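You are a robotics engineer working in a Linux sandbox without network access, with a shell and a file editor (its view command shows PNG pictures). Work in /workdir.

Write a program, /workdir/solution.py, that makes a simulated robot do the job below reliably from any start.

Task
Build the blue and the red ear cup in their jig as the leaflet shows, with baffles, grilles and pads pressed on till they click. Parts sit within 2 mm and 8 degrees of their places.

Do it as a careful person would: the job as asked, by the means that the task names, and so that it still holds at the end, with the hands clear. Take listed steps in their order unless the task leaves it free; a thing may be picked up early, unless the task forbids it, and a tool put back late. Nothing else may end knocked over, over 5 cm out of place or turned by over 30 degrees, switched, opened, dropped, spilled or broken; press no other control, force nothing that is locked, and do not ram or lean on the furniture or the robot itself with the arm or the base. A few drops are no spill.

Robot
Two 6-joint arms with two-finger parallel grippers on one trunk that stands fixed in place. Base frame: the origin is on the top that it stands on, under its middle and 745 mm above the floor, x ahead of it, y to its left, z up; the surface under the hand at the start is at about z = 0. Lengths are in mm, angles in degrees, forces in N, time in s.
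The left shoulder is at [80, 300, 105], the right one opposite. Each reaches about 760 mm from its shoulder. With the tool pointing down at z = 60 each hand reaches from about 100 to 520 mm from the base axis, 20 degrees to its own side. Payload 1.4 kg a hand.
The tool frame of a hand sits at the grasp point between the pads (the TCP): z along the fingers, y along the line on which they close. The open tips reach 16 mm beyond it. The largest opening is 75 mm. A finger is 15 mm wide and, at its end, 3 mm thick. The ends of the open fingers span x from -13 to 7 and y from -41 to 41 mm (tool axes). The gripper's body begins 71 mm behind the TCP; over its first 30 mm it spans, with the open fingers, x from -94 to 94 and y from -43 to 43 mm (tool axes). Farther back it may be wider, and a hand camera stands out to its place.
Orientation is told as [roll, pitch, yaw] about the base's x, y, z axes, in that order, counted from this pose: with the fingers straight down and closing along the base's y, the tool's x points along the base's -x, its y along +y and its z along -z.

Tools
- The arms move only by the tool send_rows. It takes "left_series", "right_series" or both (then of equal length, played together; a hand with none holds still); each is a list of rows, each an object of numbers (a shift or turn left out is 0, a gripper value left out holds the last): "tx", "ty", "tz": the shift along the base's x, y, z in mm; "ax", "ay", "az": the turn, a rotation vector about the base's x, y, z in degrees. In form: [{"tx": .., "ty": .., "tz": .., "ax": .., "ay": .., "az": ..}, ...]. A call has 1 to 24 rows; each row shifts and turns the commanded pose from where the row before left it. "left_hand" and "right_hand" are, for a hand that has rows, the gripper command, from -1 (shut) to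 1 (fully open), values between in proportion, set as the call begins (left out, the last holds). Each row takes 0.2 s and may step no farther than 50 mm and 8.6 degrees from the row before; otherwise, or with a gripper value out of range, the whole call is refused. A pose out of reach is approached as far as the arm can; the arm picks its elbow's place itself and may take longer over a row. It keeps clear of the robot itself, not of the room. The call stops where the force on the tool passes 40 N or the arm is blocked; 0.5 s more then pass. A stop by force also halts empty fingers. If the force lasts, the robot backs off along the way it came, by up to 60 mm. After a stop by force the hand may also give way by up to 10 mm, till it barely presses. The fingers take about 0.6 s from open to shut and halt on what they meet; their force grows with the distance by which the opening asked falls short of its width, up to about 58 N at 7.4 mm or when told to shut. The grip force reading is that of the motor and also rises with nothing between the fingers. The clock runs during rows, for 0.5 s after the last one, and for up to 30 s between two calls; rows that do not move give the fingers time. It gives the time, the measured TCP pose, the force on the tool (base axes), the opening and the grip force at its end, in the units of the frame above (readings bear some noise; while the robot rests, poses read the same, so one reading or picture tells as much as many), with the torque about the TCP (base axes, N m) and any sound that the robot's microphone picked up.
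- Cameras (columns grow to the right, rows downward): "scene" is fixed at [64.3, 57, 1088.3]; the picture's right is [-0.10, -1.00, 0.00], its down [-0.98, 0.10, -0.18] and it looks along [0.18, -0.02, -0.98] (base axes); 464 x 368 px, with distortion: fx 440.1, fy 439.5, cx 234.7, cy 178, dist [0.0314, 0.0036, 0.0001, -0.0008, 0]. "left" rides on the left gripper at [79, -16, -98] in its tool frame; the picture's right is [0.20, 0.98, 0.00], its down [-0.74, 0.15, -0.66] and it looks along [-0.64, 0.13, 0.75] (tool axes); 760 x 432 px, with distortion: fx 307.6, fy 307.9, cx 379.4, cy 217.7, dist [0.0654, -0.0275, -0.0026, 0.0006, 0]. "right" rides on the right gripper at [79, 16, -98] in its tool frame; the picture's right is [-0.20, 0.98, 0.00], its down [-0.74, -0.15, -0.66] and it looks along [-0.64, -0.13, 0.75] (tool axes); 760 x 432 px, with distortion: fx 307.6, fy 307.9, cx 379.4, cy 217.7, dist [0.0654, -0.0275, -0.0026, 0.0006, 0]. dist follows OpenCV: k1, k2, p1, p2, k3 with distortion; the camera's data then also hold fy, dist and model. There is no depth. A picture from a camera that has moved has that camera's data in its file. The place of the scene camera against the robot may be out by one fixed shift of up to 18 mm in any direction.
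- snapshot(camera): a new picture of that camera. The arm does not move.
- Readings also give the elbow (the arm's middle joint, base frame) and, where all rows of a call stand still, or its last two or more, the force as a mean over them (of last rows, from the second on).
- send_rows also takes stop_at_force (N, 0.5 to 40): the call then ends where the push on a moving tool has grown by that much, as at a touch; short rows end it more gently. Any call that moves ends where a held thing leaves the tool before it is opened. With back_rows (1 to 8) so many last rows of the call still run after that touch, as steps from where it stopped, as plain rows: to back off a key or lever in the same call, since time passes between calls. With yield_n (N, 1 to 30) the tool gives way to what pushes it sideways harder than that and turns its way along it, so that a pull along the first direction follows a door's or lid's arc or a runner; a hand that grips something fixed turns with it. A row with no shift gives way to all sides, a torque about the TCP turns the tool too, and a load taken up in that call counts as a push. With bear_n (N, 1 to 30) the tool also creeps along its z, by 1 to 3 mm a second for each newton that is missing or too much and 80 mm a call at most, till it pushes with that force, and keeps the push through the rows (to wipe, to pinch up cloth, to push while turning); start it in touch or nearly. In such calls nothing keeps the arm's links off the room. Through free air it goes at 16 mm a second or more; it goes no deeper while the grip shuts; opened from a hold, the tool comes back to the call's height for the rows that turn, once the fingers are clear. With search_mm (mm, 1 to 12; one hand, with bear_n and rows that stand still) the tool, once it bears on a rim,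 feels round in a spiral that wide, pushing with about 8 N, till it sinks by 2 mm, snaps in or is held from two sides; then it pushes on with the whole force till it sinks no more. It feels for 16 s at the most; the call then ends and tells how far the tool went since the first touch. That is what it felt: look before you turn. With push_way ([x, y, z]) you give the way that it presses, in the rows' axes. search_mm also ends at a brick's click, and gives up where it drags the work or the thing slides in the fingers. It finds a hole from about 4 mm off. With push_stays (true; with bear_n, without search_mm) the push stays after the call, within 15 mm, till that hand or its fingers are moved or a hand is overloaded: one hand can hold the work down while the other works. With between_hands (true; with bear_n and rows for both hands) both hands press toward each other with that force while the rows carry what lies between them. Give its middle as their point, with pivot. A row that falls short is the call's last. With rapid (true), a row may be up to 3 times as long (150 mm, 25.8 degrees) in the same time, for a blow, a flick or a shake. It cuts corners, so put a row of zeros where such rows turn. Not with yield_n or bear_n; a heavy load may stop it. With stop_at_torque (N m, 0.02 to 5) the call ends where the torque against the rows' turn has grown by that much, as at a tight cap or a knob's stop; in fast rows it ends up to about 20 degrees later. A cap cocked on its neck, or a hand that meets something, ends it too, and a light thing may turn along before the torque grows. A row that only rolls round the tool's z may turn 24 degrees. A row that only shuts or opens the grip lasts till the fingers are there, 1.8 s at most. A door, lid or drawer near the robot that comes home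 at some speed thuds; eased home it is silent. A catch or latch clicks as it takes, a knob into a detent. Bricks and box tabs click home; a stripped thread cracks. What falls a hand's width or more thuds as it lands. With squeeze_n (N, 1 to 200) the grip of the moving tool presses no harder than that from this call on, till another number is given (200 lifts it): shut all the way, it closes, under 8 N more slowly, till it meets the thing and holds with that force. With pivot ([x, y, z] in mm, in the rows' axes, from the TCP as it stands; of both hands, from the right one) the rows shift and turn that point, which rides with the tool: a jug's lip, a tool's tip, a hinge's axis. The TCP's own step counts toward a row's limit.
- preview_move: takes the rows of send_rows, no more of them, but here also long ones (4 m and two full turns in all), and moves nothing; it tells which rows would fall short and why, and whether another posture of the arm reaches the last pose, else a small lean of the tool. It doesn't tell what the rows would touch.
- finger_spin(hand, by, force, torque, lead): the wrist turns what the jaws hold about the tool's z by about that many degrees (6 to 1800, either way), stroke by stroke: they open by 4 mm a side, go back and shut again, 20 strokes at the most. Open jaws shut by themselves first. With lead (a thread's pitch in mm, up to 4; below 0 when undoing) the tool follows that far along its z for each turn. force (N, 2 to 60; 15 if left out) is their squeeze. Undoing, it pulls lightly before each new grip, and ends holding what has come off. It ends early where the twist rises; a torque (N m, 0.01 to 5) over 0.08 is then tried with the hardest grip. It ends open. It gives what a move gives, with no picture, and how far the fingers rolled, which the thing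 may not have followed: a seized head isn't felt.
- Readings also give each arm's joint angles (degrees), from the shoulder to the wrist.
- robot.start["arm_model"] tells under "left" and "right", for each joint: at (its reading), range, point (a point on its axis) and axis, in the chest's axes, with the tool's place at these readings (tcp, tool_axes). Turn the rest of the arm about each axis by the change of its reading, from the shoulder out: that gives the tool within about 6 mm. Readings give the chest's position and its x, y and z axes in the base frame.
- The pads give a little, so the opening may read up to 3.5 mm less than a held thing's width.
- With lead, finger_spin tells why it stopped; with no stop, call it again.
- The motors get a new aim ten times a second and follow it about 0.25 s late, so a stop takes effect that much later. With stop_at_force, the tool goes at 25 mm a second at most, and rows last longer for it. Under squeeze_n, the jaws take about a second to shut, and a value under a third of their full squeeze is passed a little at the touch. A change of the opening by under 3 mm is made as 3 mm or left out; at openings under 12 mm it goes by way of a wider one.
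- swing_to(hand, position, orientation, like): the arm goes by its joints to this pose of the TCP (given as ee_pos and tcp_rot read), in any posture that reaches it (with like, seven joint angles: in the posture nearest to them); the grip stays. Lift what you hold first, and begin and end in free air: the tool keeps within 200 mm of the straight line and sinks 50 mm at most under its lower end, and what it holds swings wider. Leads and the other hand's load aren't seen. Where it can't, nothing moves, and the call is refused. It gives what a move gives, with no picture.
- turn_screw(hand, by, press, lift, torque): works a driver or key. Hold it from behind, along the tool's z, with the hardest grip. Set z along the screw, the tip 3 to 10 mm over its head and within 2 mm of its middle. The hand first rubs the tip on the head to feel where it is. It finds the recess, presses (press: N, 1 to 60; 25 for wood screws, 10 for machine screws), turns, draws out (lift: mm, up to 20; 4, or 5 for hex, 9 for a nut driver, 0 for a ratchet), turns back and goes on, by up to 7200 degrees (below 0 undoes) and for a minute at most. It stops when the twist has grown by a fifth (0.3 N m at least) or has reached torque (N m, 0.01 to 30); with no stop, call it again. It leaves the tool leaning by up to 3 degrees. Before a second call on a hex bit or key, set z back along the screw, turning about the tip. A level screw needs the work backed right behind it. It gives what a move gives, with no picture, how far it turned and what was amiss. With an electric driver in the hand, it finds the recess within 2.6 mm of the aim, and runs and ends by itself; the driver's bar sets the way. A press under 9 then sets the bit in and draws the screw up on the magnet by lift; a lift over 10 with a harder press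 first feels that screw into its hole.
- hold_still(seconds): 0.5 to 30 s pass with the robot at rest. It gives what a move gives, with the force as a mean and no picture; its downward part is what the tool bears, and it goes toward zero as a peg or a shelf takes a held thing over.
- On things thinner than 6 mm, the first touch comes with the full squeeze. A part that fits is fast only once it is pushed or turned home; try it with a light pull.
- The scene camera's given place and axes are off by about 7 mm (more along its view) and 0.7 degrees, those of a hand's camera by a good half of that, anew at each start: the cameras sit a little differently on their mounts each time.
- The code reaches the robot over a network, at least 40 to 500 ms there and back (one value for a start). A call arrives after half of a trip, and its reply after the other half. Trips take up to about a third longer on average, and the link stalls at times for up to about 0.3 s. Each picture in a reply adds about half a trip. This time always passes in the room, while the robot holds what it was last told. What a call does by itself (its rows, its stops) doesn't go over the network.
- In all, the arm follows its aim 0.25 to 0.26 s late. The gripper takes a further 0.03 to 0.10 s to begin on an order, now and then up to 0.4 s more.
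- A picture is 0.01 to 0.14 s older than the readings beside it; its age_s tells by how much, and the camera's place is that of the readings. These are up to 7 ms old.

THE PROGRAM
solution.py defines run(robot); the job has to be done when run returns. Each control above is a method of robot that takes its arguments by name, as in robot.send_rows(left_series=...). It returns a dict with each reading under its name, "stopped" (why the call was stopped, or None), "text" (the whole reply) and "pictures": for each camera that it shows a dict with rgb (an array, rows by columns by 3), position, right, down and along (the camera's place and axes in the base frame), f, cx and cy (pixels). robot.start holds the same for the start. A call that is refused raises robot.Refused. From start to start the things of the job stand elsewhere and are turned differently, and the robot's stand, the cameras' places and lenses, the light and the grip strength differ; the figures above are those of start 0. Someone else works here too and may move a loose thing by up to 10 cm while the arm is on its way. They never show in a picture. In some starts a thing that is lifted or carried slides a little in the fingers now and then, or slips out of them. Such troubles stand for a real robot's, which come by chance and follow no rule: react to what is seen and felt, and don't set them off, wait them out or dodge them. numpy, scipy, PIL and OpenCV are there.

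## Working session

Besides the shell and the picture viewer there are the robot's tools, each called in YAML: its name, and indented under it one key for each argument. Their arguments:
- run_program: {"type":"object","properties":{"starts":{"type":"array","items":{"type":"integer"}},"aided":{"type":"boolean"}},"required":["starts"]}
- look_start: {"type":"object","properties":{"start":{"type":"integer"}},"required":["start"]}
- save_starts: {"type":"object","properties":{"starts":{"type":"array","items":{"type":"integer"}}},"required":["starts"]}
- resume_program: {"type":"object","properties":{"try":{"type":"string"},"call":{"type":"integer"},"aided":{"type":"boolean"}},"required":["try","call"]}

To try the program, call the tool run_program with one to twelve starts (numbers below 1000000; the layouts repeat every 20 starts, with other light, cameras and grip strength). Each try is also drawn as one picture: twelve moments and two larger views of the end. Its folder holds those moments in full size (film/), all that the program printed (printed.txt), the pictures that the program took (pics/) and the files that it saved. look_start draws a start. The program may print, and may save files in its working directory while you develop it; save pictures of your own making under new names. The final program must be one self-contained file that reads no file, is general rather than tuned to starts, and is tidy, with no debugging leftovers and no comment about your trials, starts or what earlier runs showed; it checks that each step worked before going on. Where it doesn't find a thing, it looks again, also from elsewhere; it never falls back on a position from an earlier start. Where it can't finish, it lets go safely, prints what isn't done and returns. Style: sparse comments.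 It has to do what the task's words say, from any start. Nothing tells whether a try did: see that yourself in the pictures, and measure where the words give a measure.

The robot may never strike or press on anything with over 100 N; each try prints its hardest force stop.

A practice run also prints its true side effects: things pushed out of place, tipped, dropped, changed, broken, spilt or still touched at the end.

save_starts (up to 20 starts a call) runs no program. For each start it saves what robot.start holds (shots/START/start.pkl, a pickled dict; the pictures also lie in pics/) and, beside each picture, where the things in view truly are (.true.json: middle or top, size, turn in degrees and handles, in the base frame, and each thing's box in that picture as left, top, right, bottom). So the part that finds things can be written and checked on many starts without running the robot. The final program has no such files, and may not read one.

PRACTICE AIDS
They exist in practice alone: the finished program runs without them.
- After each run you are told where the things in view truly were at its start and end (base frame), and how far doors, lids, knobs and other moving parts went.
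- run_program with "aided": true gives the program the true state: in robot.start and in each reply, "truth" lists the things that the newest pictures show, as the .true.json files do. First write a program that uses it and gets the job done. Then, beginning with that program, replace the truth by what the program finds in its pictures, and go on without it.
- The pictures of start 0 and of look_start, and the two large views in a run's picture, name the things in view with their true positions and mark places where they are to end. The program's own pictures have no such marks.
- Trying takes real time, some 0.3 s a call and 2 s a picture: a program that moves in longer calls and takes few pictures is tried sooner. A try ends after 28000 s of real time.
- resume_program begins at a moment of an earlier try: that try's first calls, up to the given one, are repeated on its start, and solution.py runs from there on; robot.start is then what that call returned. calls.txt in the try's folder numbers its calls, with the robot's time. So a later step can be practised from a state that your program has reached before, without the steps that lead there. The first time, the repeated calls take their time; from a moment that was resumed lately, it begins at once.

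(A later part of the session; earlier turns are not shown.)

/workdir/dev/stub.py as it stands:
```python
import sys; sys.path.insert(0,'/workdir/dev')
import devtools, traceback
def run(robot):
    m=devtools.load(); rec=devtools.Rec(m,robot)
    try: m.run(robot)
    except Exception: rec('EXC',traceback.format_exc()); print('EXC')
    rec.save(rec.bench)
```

View /tmp/v.png

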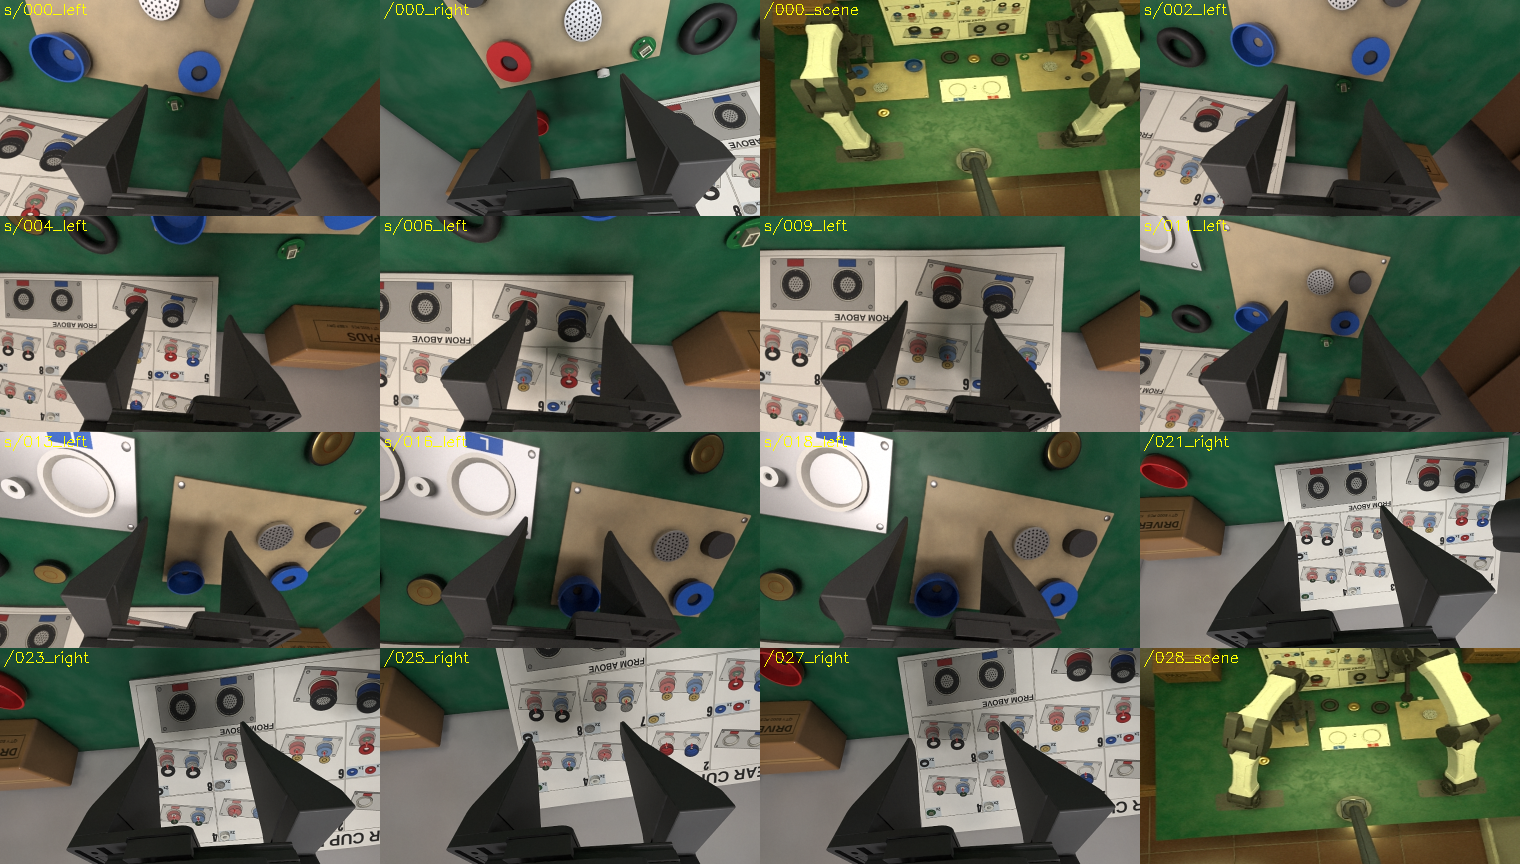

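```bash
cd /workdir; cp dev/stub.py solution.py; ls; wc -l src/*.py dev/*.py; cat src/a_base.py src/b_arm.py
```

```text
dev
pics
runs
shots
solution.py
src
start0
    97 src/a_base.py
   286 src/b_arm.py
   154 src/c_pic.py
   131 src/d_jig.py
   228 src/e_parts.py
   218 src/f_find.py
   185 src/g_survey.py
   183 src/h_grasp.py
   255 src/i_handle.py
   177 src/j_main.py
    19 dev/cam.py
    79 dev/devtools.py
    38 dev/errfit.py
    67 dev/fingfit.py
    81 dev/jigba.py
    17 dev/jigerr.py
    74 dev/kin.py
    26 dev/lash.py
    23 dev/lash2.py
    16 dev/lg.py
    22 dev/marks.py
    53 dev/shapefit.py
    18 dev/stiff.py
     7 dev/stub.py
     6 dev/t1.py
     7 dev/t2.py
     8 dev/t3.py
    37 dev/t4.py
    14 dev/t5.py
    19 dev/t6.py
    23 dev/t7.py
    23 dev/t8.py
    12 dev/tr.py
    13 dev/z.py
  2616 total
"""Builds the blue and the red ear cup in their jig, in the order of the leaflet."""
import cv2
import numpy as np
from scipy.ndimage import distance_transform_edt, gaussian_filter1d
from scipy.spatial.transform import Rotation

X, Y, Z = np.eye(3)


class Trouble(Exception):
    """A step went wrong, but can be tried again."""


def trace(*what):  # DEV
    pass  # DEV


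def unit(v):
    return v / (np.linalg.norm(v, axis=-1, keepdims=True) + 1e-12)


def turn(degrees):
    return cv2.Rodrigues(np.radians(np.asarray(degrees, float)))[0]


def turn_of(R):
    return Rotation.from_matrix(R).as_rotvec(degrees=True)


def frame(R=None, p=(0, 0, 0)):
    T = np.eye(4)
    T[:3, 3] = p
    if R is not None:
        T[:3, :3] = R
    return T


def inverse(T):
    return frame(T[:3, :3].T, -T[:3, :3].T @ T[:3, 3])


def apply(T, points):
    return np.asarray(points) @ T[:3, :3].T + T[:3, 3]


def shifted(T, v):
    return frame(T[:3, :3], T[:3, 3] + v)


def nudged(T, step):
    """T shifted by step[:3] and turned about its own origin by step[3:]."""
    return frame(turn(step[3:]) @ T[:3, :3], T[:3, 3] + step[:3])


def step_between(A, B):
    return np.r_[B[:3, 3] - A[:3, 3], turn_of(B[:3, :3] @ A[:3, :3].T)]


def angle_between(a, b):
    return np.degrees(np.arccos(np.clip(unit(a) @ unit(b), -1, 1)))


def turn_onto(a, b):
    axis = np.cross(a, b)
    return turn(unit(axis if np.linalg.norm(axis) > 1e-9 else X) * angle_between(a, b))


def nearest_rotation(M):
    u, _, v = np.linalg.svd(np.array(M, float))
    return u @ v


def hand_axes(heading, lean=0.0):
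    """Fingers down, the camera facing the heading, the tips leaning that way."""
    return turn(Z * heading) @ turn(-Y * lean) @ np.diag([-1.0, 1.0, -1.0])


def ramp(value, low, high):
    return np.clip((value - low) / (high - low), 0, 1)


def ring(radius, z=0.0, count=48):
    a = np.arange(count) * 2 * np.pi / count
    return np.c_[radius * np.cos(a), radius * np.sin(a), np.full(count, float(z))]


def spread(corners, counts, inset=0.08):
    """Points and directions along a chain of straight edges."""
    corners = np.array(corners, float)
    points, ways = [], []
    for a, b, count in zip(corners, corners[1:], counts):
        t = inset + (1 - 2 * inset) * (np.arange(count) + 0.5) / count
        points.append(a + t[:, None] * (b - a))
        ways.append(np.tile(unit(b - a), (count, 1)))
    return np.vstack(points), np.vstack(ways)


# ---------------------------------------------------------------- arms

JOINTS = [0, 1, 3, 4, 5, 6]
# Degrees by which a motor's aim has to lead its joint, for either way.
FRICTION = np.array([[-0.42, -1.25, -0.95, -0.6, -0.62, -0.6], [0.38, 0.8, 0.8, 0.65, 0.58, 0.6]])
SCATTER = np.array([0.12, 0.2, 0.2, 0.12, 0.12, 0.15])
TAP_YIELD = np.array([0.26, 0.56, 0.47, 0.33, 0.34, 0.33])
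# A link lags behind its motor by the backlash, and by a share of the motor's lead.
BACKLASH = np.array([0.075, 0.01, 0.025, 0.025, 0.02, 0.01])
FLEX = np.array([0.35, 0.066, 0.03, 0.063, 0.09, 0.13])
LAG = BACKLASH + FLEX * np.ptp(FRICTION, axis=0) / 2
STIFFNESS = np.array([1.05, 1.05, 1.05, 0.13, 0.13, 0.13])  # N m for each degree of lead
FULL_GAP = 75.0
TIP = 16.0
# Spread of an arm's unknown errors: joint zeros, lag, sag, tool and foot (shift, turn).
ERROR_SPREAD = np.r_[0.6, 0.7, 0.7, 4, 2, 2.5, [0.3] * 6, [0.25] * 4,
                     0.7, 0.7, 1.2, [0.3] * 3, [25.0] * 3, 0.25, 0.9]
SAG = np.array([0.3, 0.35, 0.95, 0.8])  # degrees that the shoulder, elbow and wrist joints give under their load


class Arm:
    """One arm: its readings, its true pose as calibrated, and moves that allow for its friction."""

    def __init__(self, robot, side):
        self.robot, self.side = robot, side
        self.sign = 1 if side == "left" else -1
        start = robot.start
        model = start["arm_model"][side]
        chest = np.array(start["chest position"]) * Z
        self.zero = np.array(model["at"])[JOINTS]
        self.limits = np.array(model["range"])[JOINTS].T
        self.pivots = np.array(model["point"])[JOINTS] + chest
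        self.axes = unit(np.array(model["axis"])[JOINTS])
        self.rest = frame(nearest_rotation(np.array(model["tool_axes"]).T), model["tcp"] + chest)
        self.foot = self.pivots[0] * [1, 1, 0]
        self.given_mount = inverse(self.rest) @ camera_frame(start["pictures"][side])
        self.mount = self.given_mount.copy()
        self.errors = np.zeros(len(ERROR_SPREAD))
        self.gains = np.ones(3, np.float32)
        self.local = np.eye(4)
        self.lead = FRICTION.copy()
        self.slack = np.zeros(6)
        self.angles = self.zero.copy()
        self.read(start)
        self.aim = self.angles.copy()
        self.held = self.in_hand = self.width = self.parked = None
        self.snaps = 0

    def chain(self, angles):
        """The tool's pose, its change per degree of each joint, and the joints' places."""
        R, t = np.eye(3), np.zeros(3)
        axes, pivots = np.empty((6, 3)), np.empty((6, 3))
        for i in range(6):
            axes[i], pivots[i] = R @ self.axes[i], R @ self.pivots[i] + t
            R = R @ turn(self.axes[i] * (angles[i] - self.zero[i]))
            t = pivots[i] - R @ self.pivots[i]
        T = frame(R, t) @ self.rest
        return T, np.vstack([np.radians(np.cross(axes, T[:3, 3] - pivots)).T, axes.T]), pivots

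    def modelled(self, angles, lag, errors):
        T, J, pivots = self.chain(angles)
        reach = [np.linalg.norm((p - self.foot)[:2]) for p in (pivots[1], pivots[2], pivots[4])]
        links = angles + errors[:6] - lag * (1 + errors[6:12])
        wrist = np.sum(J[3:].T * np.cross(Z, apply(T, [-40, 0, -120]) - pivots), 1)[3:5] / 100
        links[1:5] += (SAG + errors[12:16]) * np.r_[(reach[1] + 2 * reach[2]) / 800 - 1, (reach[2] - reach[1]) / 300 - 1, wrist]
        T = self.chain(links)[0] @ nudged(np.eye(4), errors[16:22])
        return nudged(frame(p=self.foot), np.r_[errors[22:], 0]) @ shifted(T, -self.foot)

    def pose_at(self, angles, lag=0.0):
        return self.local @ self.modelled(angles, lag, self.errors)

    @property
    def lag(self):
        lead = self.aim - self.ease()
        return BACKLASH * self.slack + FLEX * np.r_[np.clip(lead[0], -0.5, 0.5), lead[1:]]

    @property
    def pose(self):
        return self.pose_at(self.angles, self.lag)

    def solve(self, target, angles=None):
        """Joint angles for a true pose, and their distance from the joints' ends (below 0: out of reach)."""
        angles = (self.angles if angles is None else angles).copy()
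        weight = np.r_[1, 1, 1, 3, 3, 3]
        for _ in range(25):
            miss = step_between(self.pose_at(angles), target) * weight
            if np.abs(miss).max() < 0.03:
                return angles, min((angles - self.limits[0]).min(), (self.limits[1] - angles).min())
            J = self.chain(angles)[1] * weight[:, None]
            change = np.linalg.solve(J.T @ J + 0.01 * np.eye(6), J.T @ miss)
            angles += change * min(1, 30 / np.abs(change).max())
        return angles, -99.0

    def follow(self, angles):
        self.slack = np.clip(self.slack + (angles - self.angles) / BACKLASH, -1, 1)
        self.angles = angles

    def refine(self, angles, seen, weight):
        """Joint angles that agree with both the given ones and a pose of the tool."""
        T, J, _ = self.chain(angles)
        J = J * weight[:, None]
        return angles + np.linalg.solve(J.T @ J + np.eye(6), J.T @ (step_between(T, seen) * weight))

    def read(self, reply, path=()):
        side = self.side
        R = Rotation.from_euler("xyz", reply[side + "_tcp_rot"], degrees=True).as_matrix() @ hand_axes(0)
        angles = self.refine(np.array(reply[side + "_joint angles"])[JOINTS],
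                             frame(R, reply[side + "_ee_pos"]), np.r_[1, 1, 1, 0.7, 0.7, 0.7])
        for via in path:
            self.follow(np.where(np.abs(via - angles) > 0.7, via, self.angles))
        self.follow(angles)
        self.gap = reply[side + "_finger_gap"]
        self.force = np.array(reply[side + "_contact_force"])
        self.moment = np.array(reply[side + "_moment"])

    def rows_to(self, aims):
        rows, T = [], self.chain(self.aim)[0]
        for aim in aims:
            following = self.chain(aim)[0]
            step = step_between(T, following)
            count = int(max(np.linalg.norm(step[:3]) / 49, np.linalg.norm(step[3:]) / 8.5)) + 1
            rows += [dict(zip(("tx", "ty", "tz", "ax", "ay", "az"), map(float, step / count)))] * count
            T = following
        return rows

    def send(self, aims, path=(), gap=None, **options):
        """Commands these motor aims, one row each."""
        if gap is not None:
            options[self.side + "_hand"] = float(np.clip(2 * gap / FULL_GAP - 1, -1, 1))
        before = self.angles
        reply = self.robot.send_rows(**{self.side + "_series": self.rows_to(aims)}, **options)
        upset = reply["stopped"] or "out of reach" in reply["text"]
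        self.read(reply, () if upset else path)
        self.aim = self.angles.copy() if upset else aims[-1].copy()
        self.snaps += any(line.startswith("heard") and ("snap" in line or "click" in line) for line in reply["text"].splitlines())
        trace("send", self, aims, before, reply, options)  # DEV
        return reply

    def aims_for(self, path, care=0.0):
        """Motor aims that lead each joint by its friction, so that it comes to rest on the path."""
        aims, last = [], self.angles
        way = np.zeros(6)
        for angles in path:
            way = np.where(np.abs(angles - last) > 0.02, np.sign(angles - last), way)
            lead = np.where(way > 0, self.lead[1], np.where(way < 0, self.lead[0], self.lead.mean(0)))
            aim = angles + lead + way * (LAG - care * SCATTER)
            aims.append(np.clip(aim, self.limits[0] + 0.3, self.limits[1] - 0.3))
            last = angles
        return aims, way

    def learn(self, before, way):
        lead = self.aim - self.angles
        for j in np.flatnonzero(way):
            k = int(way[j] > 0)
            if (self.angles[j] - before[j]) * way[j] > 0.15 or (lead[j] - self.lead[k, j]) * way[j] > 0:
                self.lead[k, j] += 0.5 * (np.clip(lead[j], FRICTION[k, j] - 0.55, FRICTION[k, j] + 0.55) - self.lead[k, j])

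    def run(self, path, gap=None, rest=0, care=0.0, free=True, **options):
        """Follows a path of joint angles."""
        for i in range(0, len(path), 14):
            part = path[i:i + 14]
            aims, way = self.aims_for(part, care)
            aims += aims[-1:] * (rest if i + 14 >= len(path) else 0)
            before = self.angles if len(part) < 3 else part[-3]
            reply = self.send(aims, part, gap, **options)
            if reply["stopped"] or "out of reach" in reply["text"]:
                raise Trouble("the %s arm was stopped (%s)" % (self.side, reply["stopped"] or "out of reach"))
            if free:
                self.learn(before, way)
        return reply

    def line(self, target, start=None, pace=30.0):
        """Joint angles along a straight line of the tool, or None where it leaves the arm's reach."""
        angles = self.angles if start is None else start
        begin = self.pose_at(angles)
        step = step_between(begin, target)
        count = int(max(np.linalg.norm(step[:3]) / pace, np.linalg.norm(step[3:]) / 6)) + 1
        path = []
        for i in range(count):
            angles, margin = self.solve(nudged(begin, step * (i + 1) / count), angles)
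            if margin < 0:
                return None
            path.append(angles)
        return path

    def sweep(self, start, end):
        """Joint angles along an even turn of all joints."""
        fine = [self.chain(start + (end - start) * t)[0] for t in np.linspace(0, 1, 7)]
        steps = np.array([step_between(a, b) for a, b in zip(fine, fine[1:])])
        count = int(6 * max(np.linalg.norm(steps[:, :3], axis=1).max() / 38,
                            np.linalg.norm(steps[:, 3:], axis=1).max() / 7.3)) + 1
        return [start + (end - start) * (i + 1) / count for i in range(count)]

    def allowed(self, path):
        """Whether the robot would follow this path without meeting itself."""
        rows = self.rows_to(path[::-(len(path) // 12 + 1)][::-1])
        if len(rows) > 24:
            poses = [self.chain(a)[0] for a in [self.aim] + path[::-(len(path) // 22 + 1)][::-1]]
            rows = [dict(zip(rows[0], map(float, step_between(a, b)))) for a, b in zip(poses, poses[1:])]
        return "every row is in reach" in self.robot.preview_move(**{self.side + "_series": rows})["text"]

    def move(self, target, pace=30.0, **options):
        path = self.line(target, pace=pace)
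        if path is None:
            raise Trouble("the %s arm does not reach that far" % self.side)
        return self.run(path, **options)

    def ease(self):
        """The motor aims at which no joint is inclined to creep."""
        return self.angles + FRICTION.mean(0)

    def tap(self, change, boost=0.0):
        """Turns joints by small angles with a short pulse, which is surer than a step against friction."""
        way = np.sign(change)
        wanted = np.abs(change) + (1 - self.slack * way) * BACKLASH
        pulse = way * np.minimum(np.ptp(FRICTION, axis=0) / 2 + 0.15 + wanted / TAP_YIELD + boost, 4)
        self.send([np.clip(self.ease() + pulse, self.limits[0] + 0.3, self.limits[1] - 0.3), self.ease() + 0.5 * change])

    def settle(self, target, point=TIP * Z, across=0.5, along=0.7, tilt=1.5, tries=9):
        """Edges on till a point of the tool is where the target puts it; the wrist does the finest part."""
        tolerance = np.r_[across, across, along, tilt, tilt, 2 * tilt]
        offset, boost = frame(p=point), np.zeros(6)
        for attempt in range(tries + 1):
            now = self.pose @ offset
            miss = step_between(now, target @ offset) / tolerance
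            worst = max(np.hypot(*miss[:2]), abs(miss[2]), np.hypot(*miss[3:5]), abs(miss[5]))
            if worst < 1 + 0.06 * attempt or attempt == tries:
                break
            J = self.chain(self.angles)[1]
            J[:3] += np.radians(np.cross(J[3:].T, now[:3, :3] @ point)).T
            J /= tolerance[:, None]
            options = []
            for bits in range(1, 64):
                used = [j for j in range(6) if bits >> j & 1]
                change = np.zeros(6)
                change[used] = np.linalg.lstsq(J[:, used], miss, rcond=None)[0]
                scatter = (0.04 + 0.2 * np.abs(change[used]))
                options.append((np.sum((J @ change - miss) ** 2) + np.sum((J[:, used] * scatter) ** 2), bits, change))
            change, before = 0.85 * min(options)[2], self.angles
            boost = np.where(boost * change > 0, boost, 0)
            self.tap(change, np.abs(boost))
            stuck = (self.angles - before) * np.sign(change) < 0.3 * np.abs(change)
            boost = np.where(stuck, boost + 0.3 * np.sign(change), 0)
        trace("settle", self.side, attempt, (miss * tolerance).round(2))  # DEV
        return worst

    def dip(self, depth, wiggle=0.0):
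        """Lowers the hand by the shoulder alone, or leans on what is in the way; the wrist may circle meanwhile."""
        aim = self.ease()
        first = self.angles[1] + FRICTION[1, 1] - 0.2
        aim[1] = self.angles[1] + FRICTION[1, 1] - depth / self.chain(self.angles)[1][2, 1]
        count = int(depth / 2) + 1
        aims = np.tile(aim, (count + (13 if wiggle else 1), 1))
        aims[:count, 1] = np.linspace(first, aim[1], count + 1)[1:]
        if wiggle:
            radii = 0.7 + wiggle * np.array([0.2, 0.4, 0.6, 0.8, 1, 1, 1, 1, 1, 0.7, 0.4, 0.1])[:, None] / [3.2, 2.4]
            aims[count:-1, 3:5] += radii * ring(1, 0, 6)[np.arange(12) % 6, :2]
        return self.send(list(aims))

    def bear(self, force, point=TIP * Z, rows=4):
        """Pushes straight down at a point of the tool, with about this force beyond the joints' friction."""
        T, J, _ = self.chain(self.angles)
        torque = -force * np.degrees(J[2] + np.radians(np.cross(J[3:].T, T[:3, :3] @ point))[:, 2]) / 1000
        lead = torque / STIFFNESS
        aim = self.ease() + lead + np.clip(lead, -1, 1) * np.ptp(FRICTION, axis=0) / 2
        aim = np.clip(aim, self.limits[0] + 0.3, self.limits[1] - 0.3)
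        return self.send([self.aim + (aim - self.aim) * min(i / rows, 1) for i in range(1, rows + 3)])

    def drift(self, point):
        """How a point moves for each millimetre of a dip."""
        T, J, _ = self.chain(self.angles)
        way = J[:3, 1] + np.radians(np.cross(J[3:, 1], point - self.pose[:3, 3]))
        return way / -way[2]

    def fingers(self, gap, rest=3, **options):
        """Opens or shuts the hand, the joints at ease where they stand."""
        return self.send([self.ease()] * rest, gap=gap, **options)

    def look(self):
        data = self.robot.snapshot(camera=self.side)["pictures"][self.side]
        self.follow(self.refine(self.angles, camera_frame(data) @ inverse(self.given_mount), np.r_[0.5, 0.5, 0.5, 1, 1, 1]))
        picture = Picture(data, self)
        trace("picture", picture, data)  # DEV
        return picture
```

```bash
cd /workdir; cat src/c_pic.py src/d_jig.py
```

```text
# ---------------------------------------------------------------- pictures

# A finger's outline in the tool's frame, y counted outward from its pad.
FINGER = np.array([[6.1, 20.6, -43], [6, 7.6, -11.5], [6, 2.8, TIP], [6, 0.2, TIP], [-6.5, -0.2, TIP],
                   [-46.7, 1.8, -30]])
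FINGER_ROOT = np.array([[6.1, 24, -58], [6.1, 2, -58], [-30, 24, -58], [-70, 3, -50], [-46.7, 12, -30], [-6.5, 2.8, TIP]])


def camera_frame(data):
    return frame(nearest_rotation(np.array([data["right"], data["down"], data["along"]]).T), data["position"])


def finger_points(shape, gap, side):
    return (shape + Y * (gap if gap > 0.5 else -2.2) / 2) * [1, side, 1]


class Picture:
    """A hand camera's picture with the arm's state when it was taken."""

    def __init__(self, data, arm):
        self.arm, self.raw = arm, np.ascontiguousarray(data["rgb"])
        self.focus, self.centre = np.array([data["f"], data["fy"]]), np.array([data["cx"], data["cy"]])
        self.lens = np.array(data["dist"], float)
        self.angles, self.lag, self.gap = arm.angles.copy(), arm.lag, arm.gap
        self.jig_view = None
        self.update()

    def update(self):
        self.tool = self.arm.pose_at(self.angles, self.lag)
        self.pose = self.tool @ self.arm.mount
        self.free = self.free_of_hand()

    def pixels(self, seen):
        """Pixels of points given in the camera's frame."""
        depth = np.maximum(seen[..., 2], 1e-3)
        x, y = seen[..., 0] / depth, seen[..., 1] / depth
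        r = np.minimum(x * x + y * y, 2.6)
        k1, k2, p1, p2, k3 = self.lens
        g = 1 + r * (k1 + r * (k2 + r * k3))
        bent = np.stack([x * g + 2 * p1 * x * y + p2 * (r + 2 * x * x),
                         y * g + p1 * (r + 2 * y * y) + 2 * p2 * x * y], -1)
        return np.clip(bent * self.focus + self.centre, -9000, 9000)

    def project(self, points):
        return self.pixels((points - self.pose[:3, 3]) @ self.pose[:3, :3])

    def scale_at(self, point):
        """Pixels per millimetre."""
        return self.focus[0] / max((point - self.pose[:3, 3]) @ self.pose[:3, 2], 30)

    def on_level(self, pixels, z):
        K = np.array([[self.focus[0], 0, self.centre[0]], [0, self.focus[1], self.centre[1]], [0, 0, 1]])
        flat = cv2.undistortPoints(np.array(pixels, float).reshape(-1, 1, 2), K, self.lens)[:, 0]
        rays = np.c_[flat, np.ones(len(flat))] @ self.pose[:3, :3].T
        return self.pose[:3, 3] + rays * ((z - self.pose[2, 3]) / np.minimum(rays[:, 2], -1e-3))[:, None]

    def free_of_hand(self):
        mask = np.ones(self.raw.shape[:2], np.uint8)
        to_camera = inverse(self.arm.mount)
        for side in (1, -1):
            corners = finger_points(np.vstack([FINGER, FINGER_ROOT]), self.gap, side)
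            for piece in (corners[[1, 2, 3, 4, 5, 11]], corners[[0, 1, 3, 5, 6, 7, 8, 9]]):
                outline = cv2.convexHull(np.int32(self.pixels(apply(to_camera, piece)) * 8))
                cv2.fillConvexPoly(mask, outline, 0, cv2.LINE_8, 3)
        mask[-90:, 60:-60] = 0
        mask[:2] = mask[-2:] = mask[:, :2] = mask[:, -2:] = 0
        return cv2.erode(mask, np.ones((5, 5), np.uint8))

    def sample(self, image, pixels, how=cv2.INTER_LINEAR):
        flat = np.float32(pixels).reshape(-1, 2)
        padded = np.zeros((-(-max(len(flat), 1) // 256) * 256, 2), np.float32)
        padded[:len(flat)] = flat
        values = cv2.remap(image, padded.reshape(-1, 256, 2), None, how)
        return values.reshape((-1,) + image.shape[2:])[:len(flat)].reshape(pixels.shape[:-1] + image.shape[2:])

    def colours(self, pixels):
        return self.sample(self.raw, pixels) * self.arm.gains

    def roughness(self):
        grey = cv2.GaussianBlur(np.float32(self.raw).mean(-1), (0, 0), 0.8)
        return ramp(np.hypot(*np.gradient(grey)) / (grey + 20), 0.01, 0.05)

    def shows(self, pixels):
        return self.sample(self.free, pixels, cv2.INTER_NEAREST) > 0

    def across_edges(self, pixels, normals, reach):
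        """Colours along short lines across edges, with their rates of change."""
        steps = np.arange(-reach - 2.5, reach + 2.51, 0.5)
        line = pixels[:, None] + steps[:, None] * normals[:, None]
        along = normals[:, None, ::-1] * [0.8, -0.8]
        colour = sum(np.float32(self.sample(self.raw, line + k * along, cv2.INTER_CUBIC)) for k in (-1, 0, 1))
        colour *= self.arm.gains / 3
        return steps, colour, gaussian_filter1d(colour, 1.3, axis=1, order=1) * 2


def best_edges(steps, strength, trust=1.0):
    """Offset and strength of the best edge on each line."""
    reach = steps[-1] - 2.5
    inner = strength[:, 1:-1]
    peaks = np.zeros_like(strength)
    peaks[:, 1:-1] = inner * ((inner >= strength[:, :-2]) & (inner >= strength[:, 2:]))
    peaks = np.maximum(peaks, 0) * trust * (np.abs(steps) <= reach)
    k = np.clip(np.argmax(np.sqrt(peaks) * np.exp(-0.35 * (steps / reach) ** 2), 1), 1, len(steps) - 2)
    rows = np.arange(len(k))
    a, b, c = strength[rows, k - 1], strength[rows, k], strength[rows, k + 1]
    return steps[k] + np.clip(0.25 * (a - c) / np.minimum(a - 2 * b + c, -1e-6), -0.5, 0.5), peaks[rows, k]


def edge_normals(project, points, ways, inward):
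    """Pixels of edge points, and the unit normals there that point to the inner side."""
    pixels = project(points)
    normals = unit(project(points + 0.1 * ways) - pixels)[:, ::-1] * [-1, 1]
    side = np.sign(np.sum((project(points + 0.1 * inward) - pixels) * normals, 1))
    return pixels, normals * side[:, None]


def fit_pose(pose, misses, scale, prior, spread_of_prior):
    """Robust least squares on misses(pose), in pixels; gives the pose and its information matrix."""
    stiffness = np.diag(1 / np.asarray(spread_of_prior, float) ** 2) if np.ndim(spread_of_prior) == 1 else spread_of_prior
    for _ in range(3):
        miss = misses(pose)
        J = np.array([(misses(nudged(pose, 0.02 * e)) - miss) / 0.02 for e in np.eye(6)]).T
        weight = 1 / (1 + (miss / scale) ** 2) ** 2 / (2 * scale) ** 2
        information = J.T @ (J * weight[:, None])
        pose = nudged(pose, np.linalg.solve(information + stiffness,
                                            stiffness @ step_between(pose, prior) - J.T @ (weight * miss)))
    return pose, information


def find_camera_mount(arm, pictures):
    """Fits the camera's place on the hand to the outline of the open fingers."""
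    mean = Picture.__new__(Picture)
    mean.__dict__.update(pictures[0].__dict__, raw=np.mean([np.float32(p.raw) for p in pictures], 0))
    points, ways, inward = [], [], []
    for side in (1, -1):
        corners = finger_points(FINGER, np.median([p.gap for p in pictures]), side)
        p, w = spread(corners, (16, 12, 3, 5, 24), 0.15)
        points.append(p), ways.append(w), inward.append(corners[[1, 3, 5]].mean(0) - p)
    points, ways, inward = np.vstack(points), np.vstack(ways), np.vstack(inward)
    tool = given = inverse(arm.given_mount)
    for reach in (32, 20, 10, 5, 3, 2, 2):
        pixels, normals = edge_normals(lambda p: mean.pixels(apply(tool, p)), points, ways, inward)
        steps, colour, change = mean.across_edges(pixels, normals, reach)
        offset, strength = best_edges(steps, -change[..., 1] / (colour[..., 1] + 15))
        good = strength > 0.03
        found = pixels + offset[:, None] * normals
        tool, _ = fit_pose(tool, lambda T: np.sum((mean.pixels(apply(T, points)) - found) * normals, 1)[good],
                           reach / 3, given, [8, 8, 8, 0.25, 0.25, 0.25])
    trace("mount", arm.side, (inverse(tool) - arm.given_mount)[:3, 3].round(1), np.mean(good & (np.abs(offset) < 1)).round(2))  # DEV
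    if np.mean(good & (np.abs(offset) < 1)) < 0.6:
        raise Trouble("the %s fingers were not made out" % arm.side)
    arm.mount = inverse(tool)


# ---------------------------------------------------------------- the jig

JIG_TOP = 8.0
JIG_HALF = np.array([49.4, 104.2])
NEST_Y = {"blue": 52.0, "red": -52.0}
NEST_OUTER, NEST_INNER, NEST_HEIGHT = 32.0, 27.7, 6.5
LABEL_X, LABEL_HALF = (-47.3, -34.1), 17.0


def jig_edges():
    """Points, directions and kinds (0 plate, 1 label, 2 and 3 a nest's outer and inner rim) of the jig's edges."""
    x, y = JIG_HALF
    pieces = [spread([(x, y, 0), (-x, y, 0), (-x, -y, 0), (x, -y, 0), (x, y, 0)], (20, 40, 20, 40), 0.04) + (0,)]
    for middle in NEST_Y.values():
        (near, far), low, high = LABEL_X, middle - LABEL_HALF, middle + LABEL_HALF
        pieces.append(spread([(near, low, 0), (far, low, 0), (far, high, 0), (near, high, 0)], (4, 10, 4), 0.15) + (1,))
        for kind, radius, way in ((2, NEST_OUTER, 1), (3, NEST_INNER, -1)):
            pieces.append((ring(radius, NEST_HEIGHT) + middle * Y, way * np.cross(Z, ring(1)), kind))
    return (np.vstack([p[0] for p in pieces]), np.vstack([p[1] for p in pieces]),
            np.concatenate([np.full(len(p[0]), p[2]) for p in pieces]))


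JIG_EDGES = jig_edges()


def spot_jig(picture):
    """A first guess at the jig's pose: a pale plate with a blue and a red label, on the green top."""
    cell = 3.0
    xs, ys = np.arange(60, 560, cell), np.arange(-400, 400, cell)
    pixels = picture.project(np.stack(np.broadcast_arrays(xs[:, None], ys, JIG_TOP), -1))
    colour, shown = picture.colours(pixels) + 4, picture.shows(pixels)
    r, g, b = np.moveaxis(colour / colour.sum(-1, keepdims=True), -1, 0)
    layers = [np.float32(layer * shown) for layer in (
        (np.ptp([r, g, b], axis=0) < 0.09) & (colour.mean(-1) > 75), g - r > 0.12, b - r > 0.22, r - g > 0.25)]
    layers[1] *= g > b
    layers[2] *= b > g
    u, v = np.meshgrid(np.arange(-26, 27) * cell, np.arange(-44, 45) * cell, indexing="ij")
    best = (0, None)
    for yaw in range(-15, 16, 3):
        x, y = apply(frame(turn(-Z * yaw)), np.stack([u, v, 0 * u], -1)).transpose(2, 0, 1)[:2]
        outside = np.maximum(np.abs(x) - JIG_HALF[0], np.abs(y) - JIG_HALF[1])
        labels = [(np.abs(x - np.mean(LABEL_X)) < 9) & (np.abs(y - middle) < 20) for middle in NEST_Y.values()]
        masks = [outside < 0, (outside > 0) & (outside < 20)] + labels
        score = 1
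        for layer, mask in zip(layers, masks):
            score = score * (0.1 + cv2.filter2D(layer, -1, np.float32(mask / mask.sum()), borderType=cv2.BORDER_CONSTANT))
        i, j = np.unravel_index(np.argmax(score), score.shape)
        if score[i, j] > best[0]:
            best = (score[i, j], frame(turn(Z * yaw), (xs[i], ys[j], JIG_TOP)))
    return best


def fit_jig(picture, guess, reaches, leeway, hidden=None):
    """The jig's pose as this picture sees it, its information matrix, and how many edge points agree."""
    points, ways, kinds = JIG_EDGES
    pose = guess
    for reach in reaches:
        pixels, normals = edge_normals(lambda p: picture.project(apply(pose, p)), points, ways, np.cross(Z, ways))
        steps, colour, change = picture.across_edges(pixels, normals, reach)
        kind = kinds[:, None]
        strength = np.where(kind == 0, change[..., ::2].mean(-1), np.where(kind == 1, -change[..., 1], change.mean(-1)))
        outer, inner = np.roll(colour, 5, 1), np.roll(colour, -5, 1)
        pale = np.where(kind == 1, outer.min(-1) / (outer.max(-1) + 1), inner.min(-1) / (inner.max(-1) + 1))
        green = ramp((outer[..., 1] - outer[..., 0]) / (outer.sum(-1) + 10), 0.0, 0.06)
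        offset, strength = best_edges(steps, strength, ramp(pale, 0.55, 0.75) * np.where(kind == 0, 0.3 + 0.7 * green, 1))
        found = pixels + offset[:, None] * normals
        shown = picture.shows(pixels) & picture.shows(found) & ((kinds < 2) | (reach < 6))
        if hidden is not None:
            shown &= ~hidden(apply(pose, points))
        good = shown & (strength > 4)
        if good.sum() < 30:
            return guess, np.zeros((6, 6)), 0, 0.0

        def misses(T):
            return np.sum((picture.project(apply(T, points[good])) - found[good]) * normals[good], 1)

        pose, information = fit_pose(pose, misses, max(reach / 3, 0.6), guess, leeway)
    agreeing = int(np.sum(np.abs(misses(pose)) < 0.6))
    return pose, information, agreeing, agreeing / shown.sum()


def balance_colours(arm, pictures, jig):
    """Scales the camera's colours so that the jig's plate looks a light grey."""
    plate = apply(jig, np.stack(np.broadcast_arrays(np.arange(-30, 46, 5.0)[:, None], np.arange(-100, 101, 5), 0), -1))
    seen = []
    for picture in pictures:
        pixels = picture.project(plate)
        seen.append(picture.sample(picture.raw, pixels)[picture.shows(pixels)] + 1.0)
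    seen = np.vstack(seen)
    clear = seen[seen.max(1) < 250]
    arm.gains = np.float32(190 / np.median(seen[:, 1]) / np.median(clear / clear[:, 1:2], 0))


def calibrate(arms, pictures, jig):
    """Fits the arms' errors and the jig's place to all views of the jig; gives the jig's pose."""
    count = len(ERROR_SPREAD)
    views = [p for p in pictures if p.jig_view is not None]
    stiffness = np.diag(np.r_[np.tile(1 / ERROR_SPREAD ** 2, len(arms)), 1e-6, 1e-6, 1e-4])
    for _ in range(4):
        A = stiffness.copy()
        b = -stiffness @ np.concatenate([arm.errors for arm in arms] + [np.zeros(3)])
        for i, arm in enumerate(arms):
            # The readings are within a few millimetres where the arm starts.
            drift = [(arm.modelled(arm.zero, 0, arm.errors + 0.02 * e) - arm.rest)[:3, 3] for e in np.eye(count + 1, count)]
            J, own = (drift[:-1] - drift[-1]).T / 0.02, slice(count * i, count * (i + 1))
            A[own, own] += J.T @ J / 9
            b[own] -= J.T @ drift[-1] / 9
        for picture in views:
            arm, (seen, information) = picture.arm, picture.jig_view

            def misses(errors):
                return step_between(jig, arm.modelled(picture.angles, picture.lag, errors) @ arm.mount @ seen)

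            miss = misses(arm.errors)
            J = np.zeros((6, len(b)))
            first = count * arms.index(arm)
            J[:, first:first + count] = np.array([misses(arm.errors + 0.02 * e) - miss for e in np.eye(count)]).T / 0.02
            J[[0, 1, 5], [-3, -2, -1]] = -1
            weight = np.linalg.inv(np.linalg.inv(information + 1e-4 * np.eye(6)) + np.diag([0.1] * 3 + [0.01] * 3))
            weight /= max(1, np.sqrt(miss @ weight @ miss) / 4)
            A += J.T @ weight @ J
            b -= J.T @ weight @ miss
        change = np.linalg.solve(A, b)
        for i, arm in enumerate(arms):
            arm.errors = arm.errors + change[count * i:count * (i + 1)]
        jig = nudged(jig, np.r_[change[-3:-1], 0, 0, 0, change[-1]])
    for picture in pictures:
        picture.update()
    return jig
```

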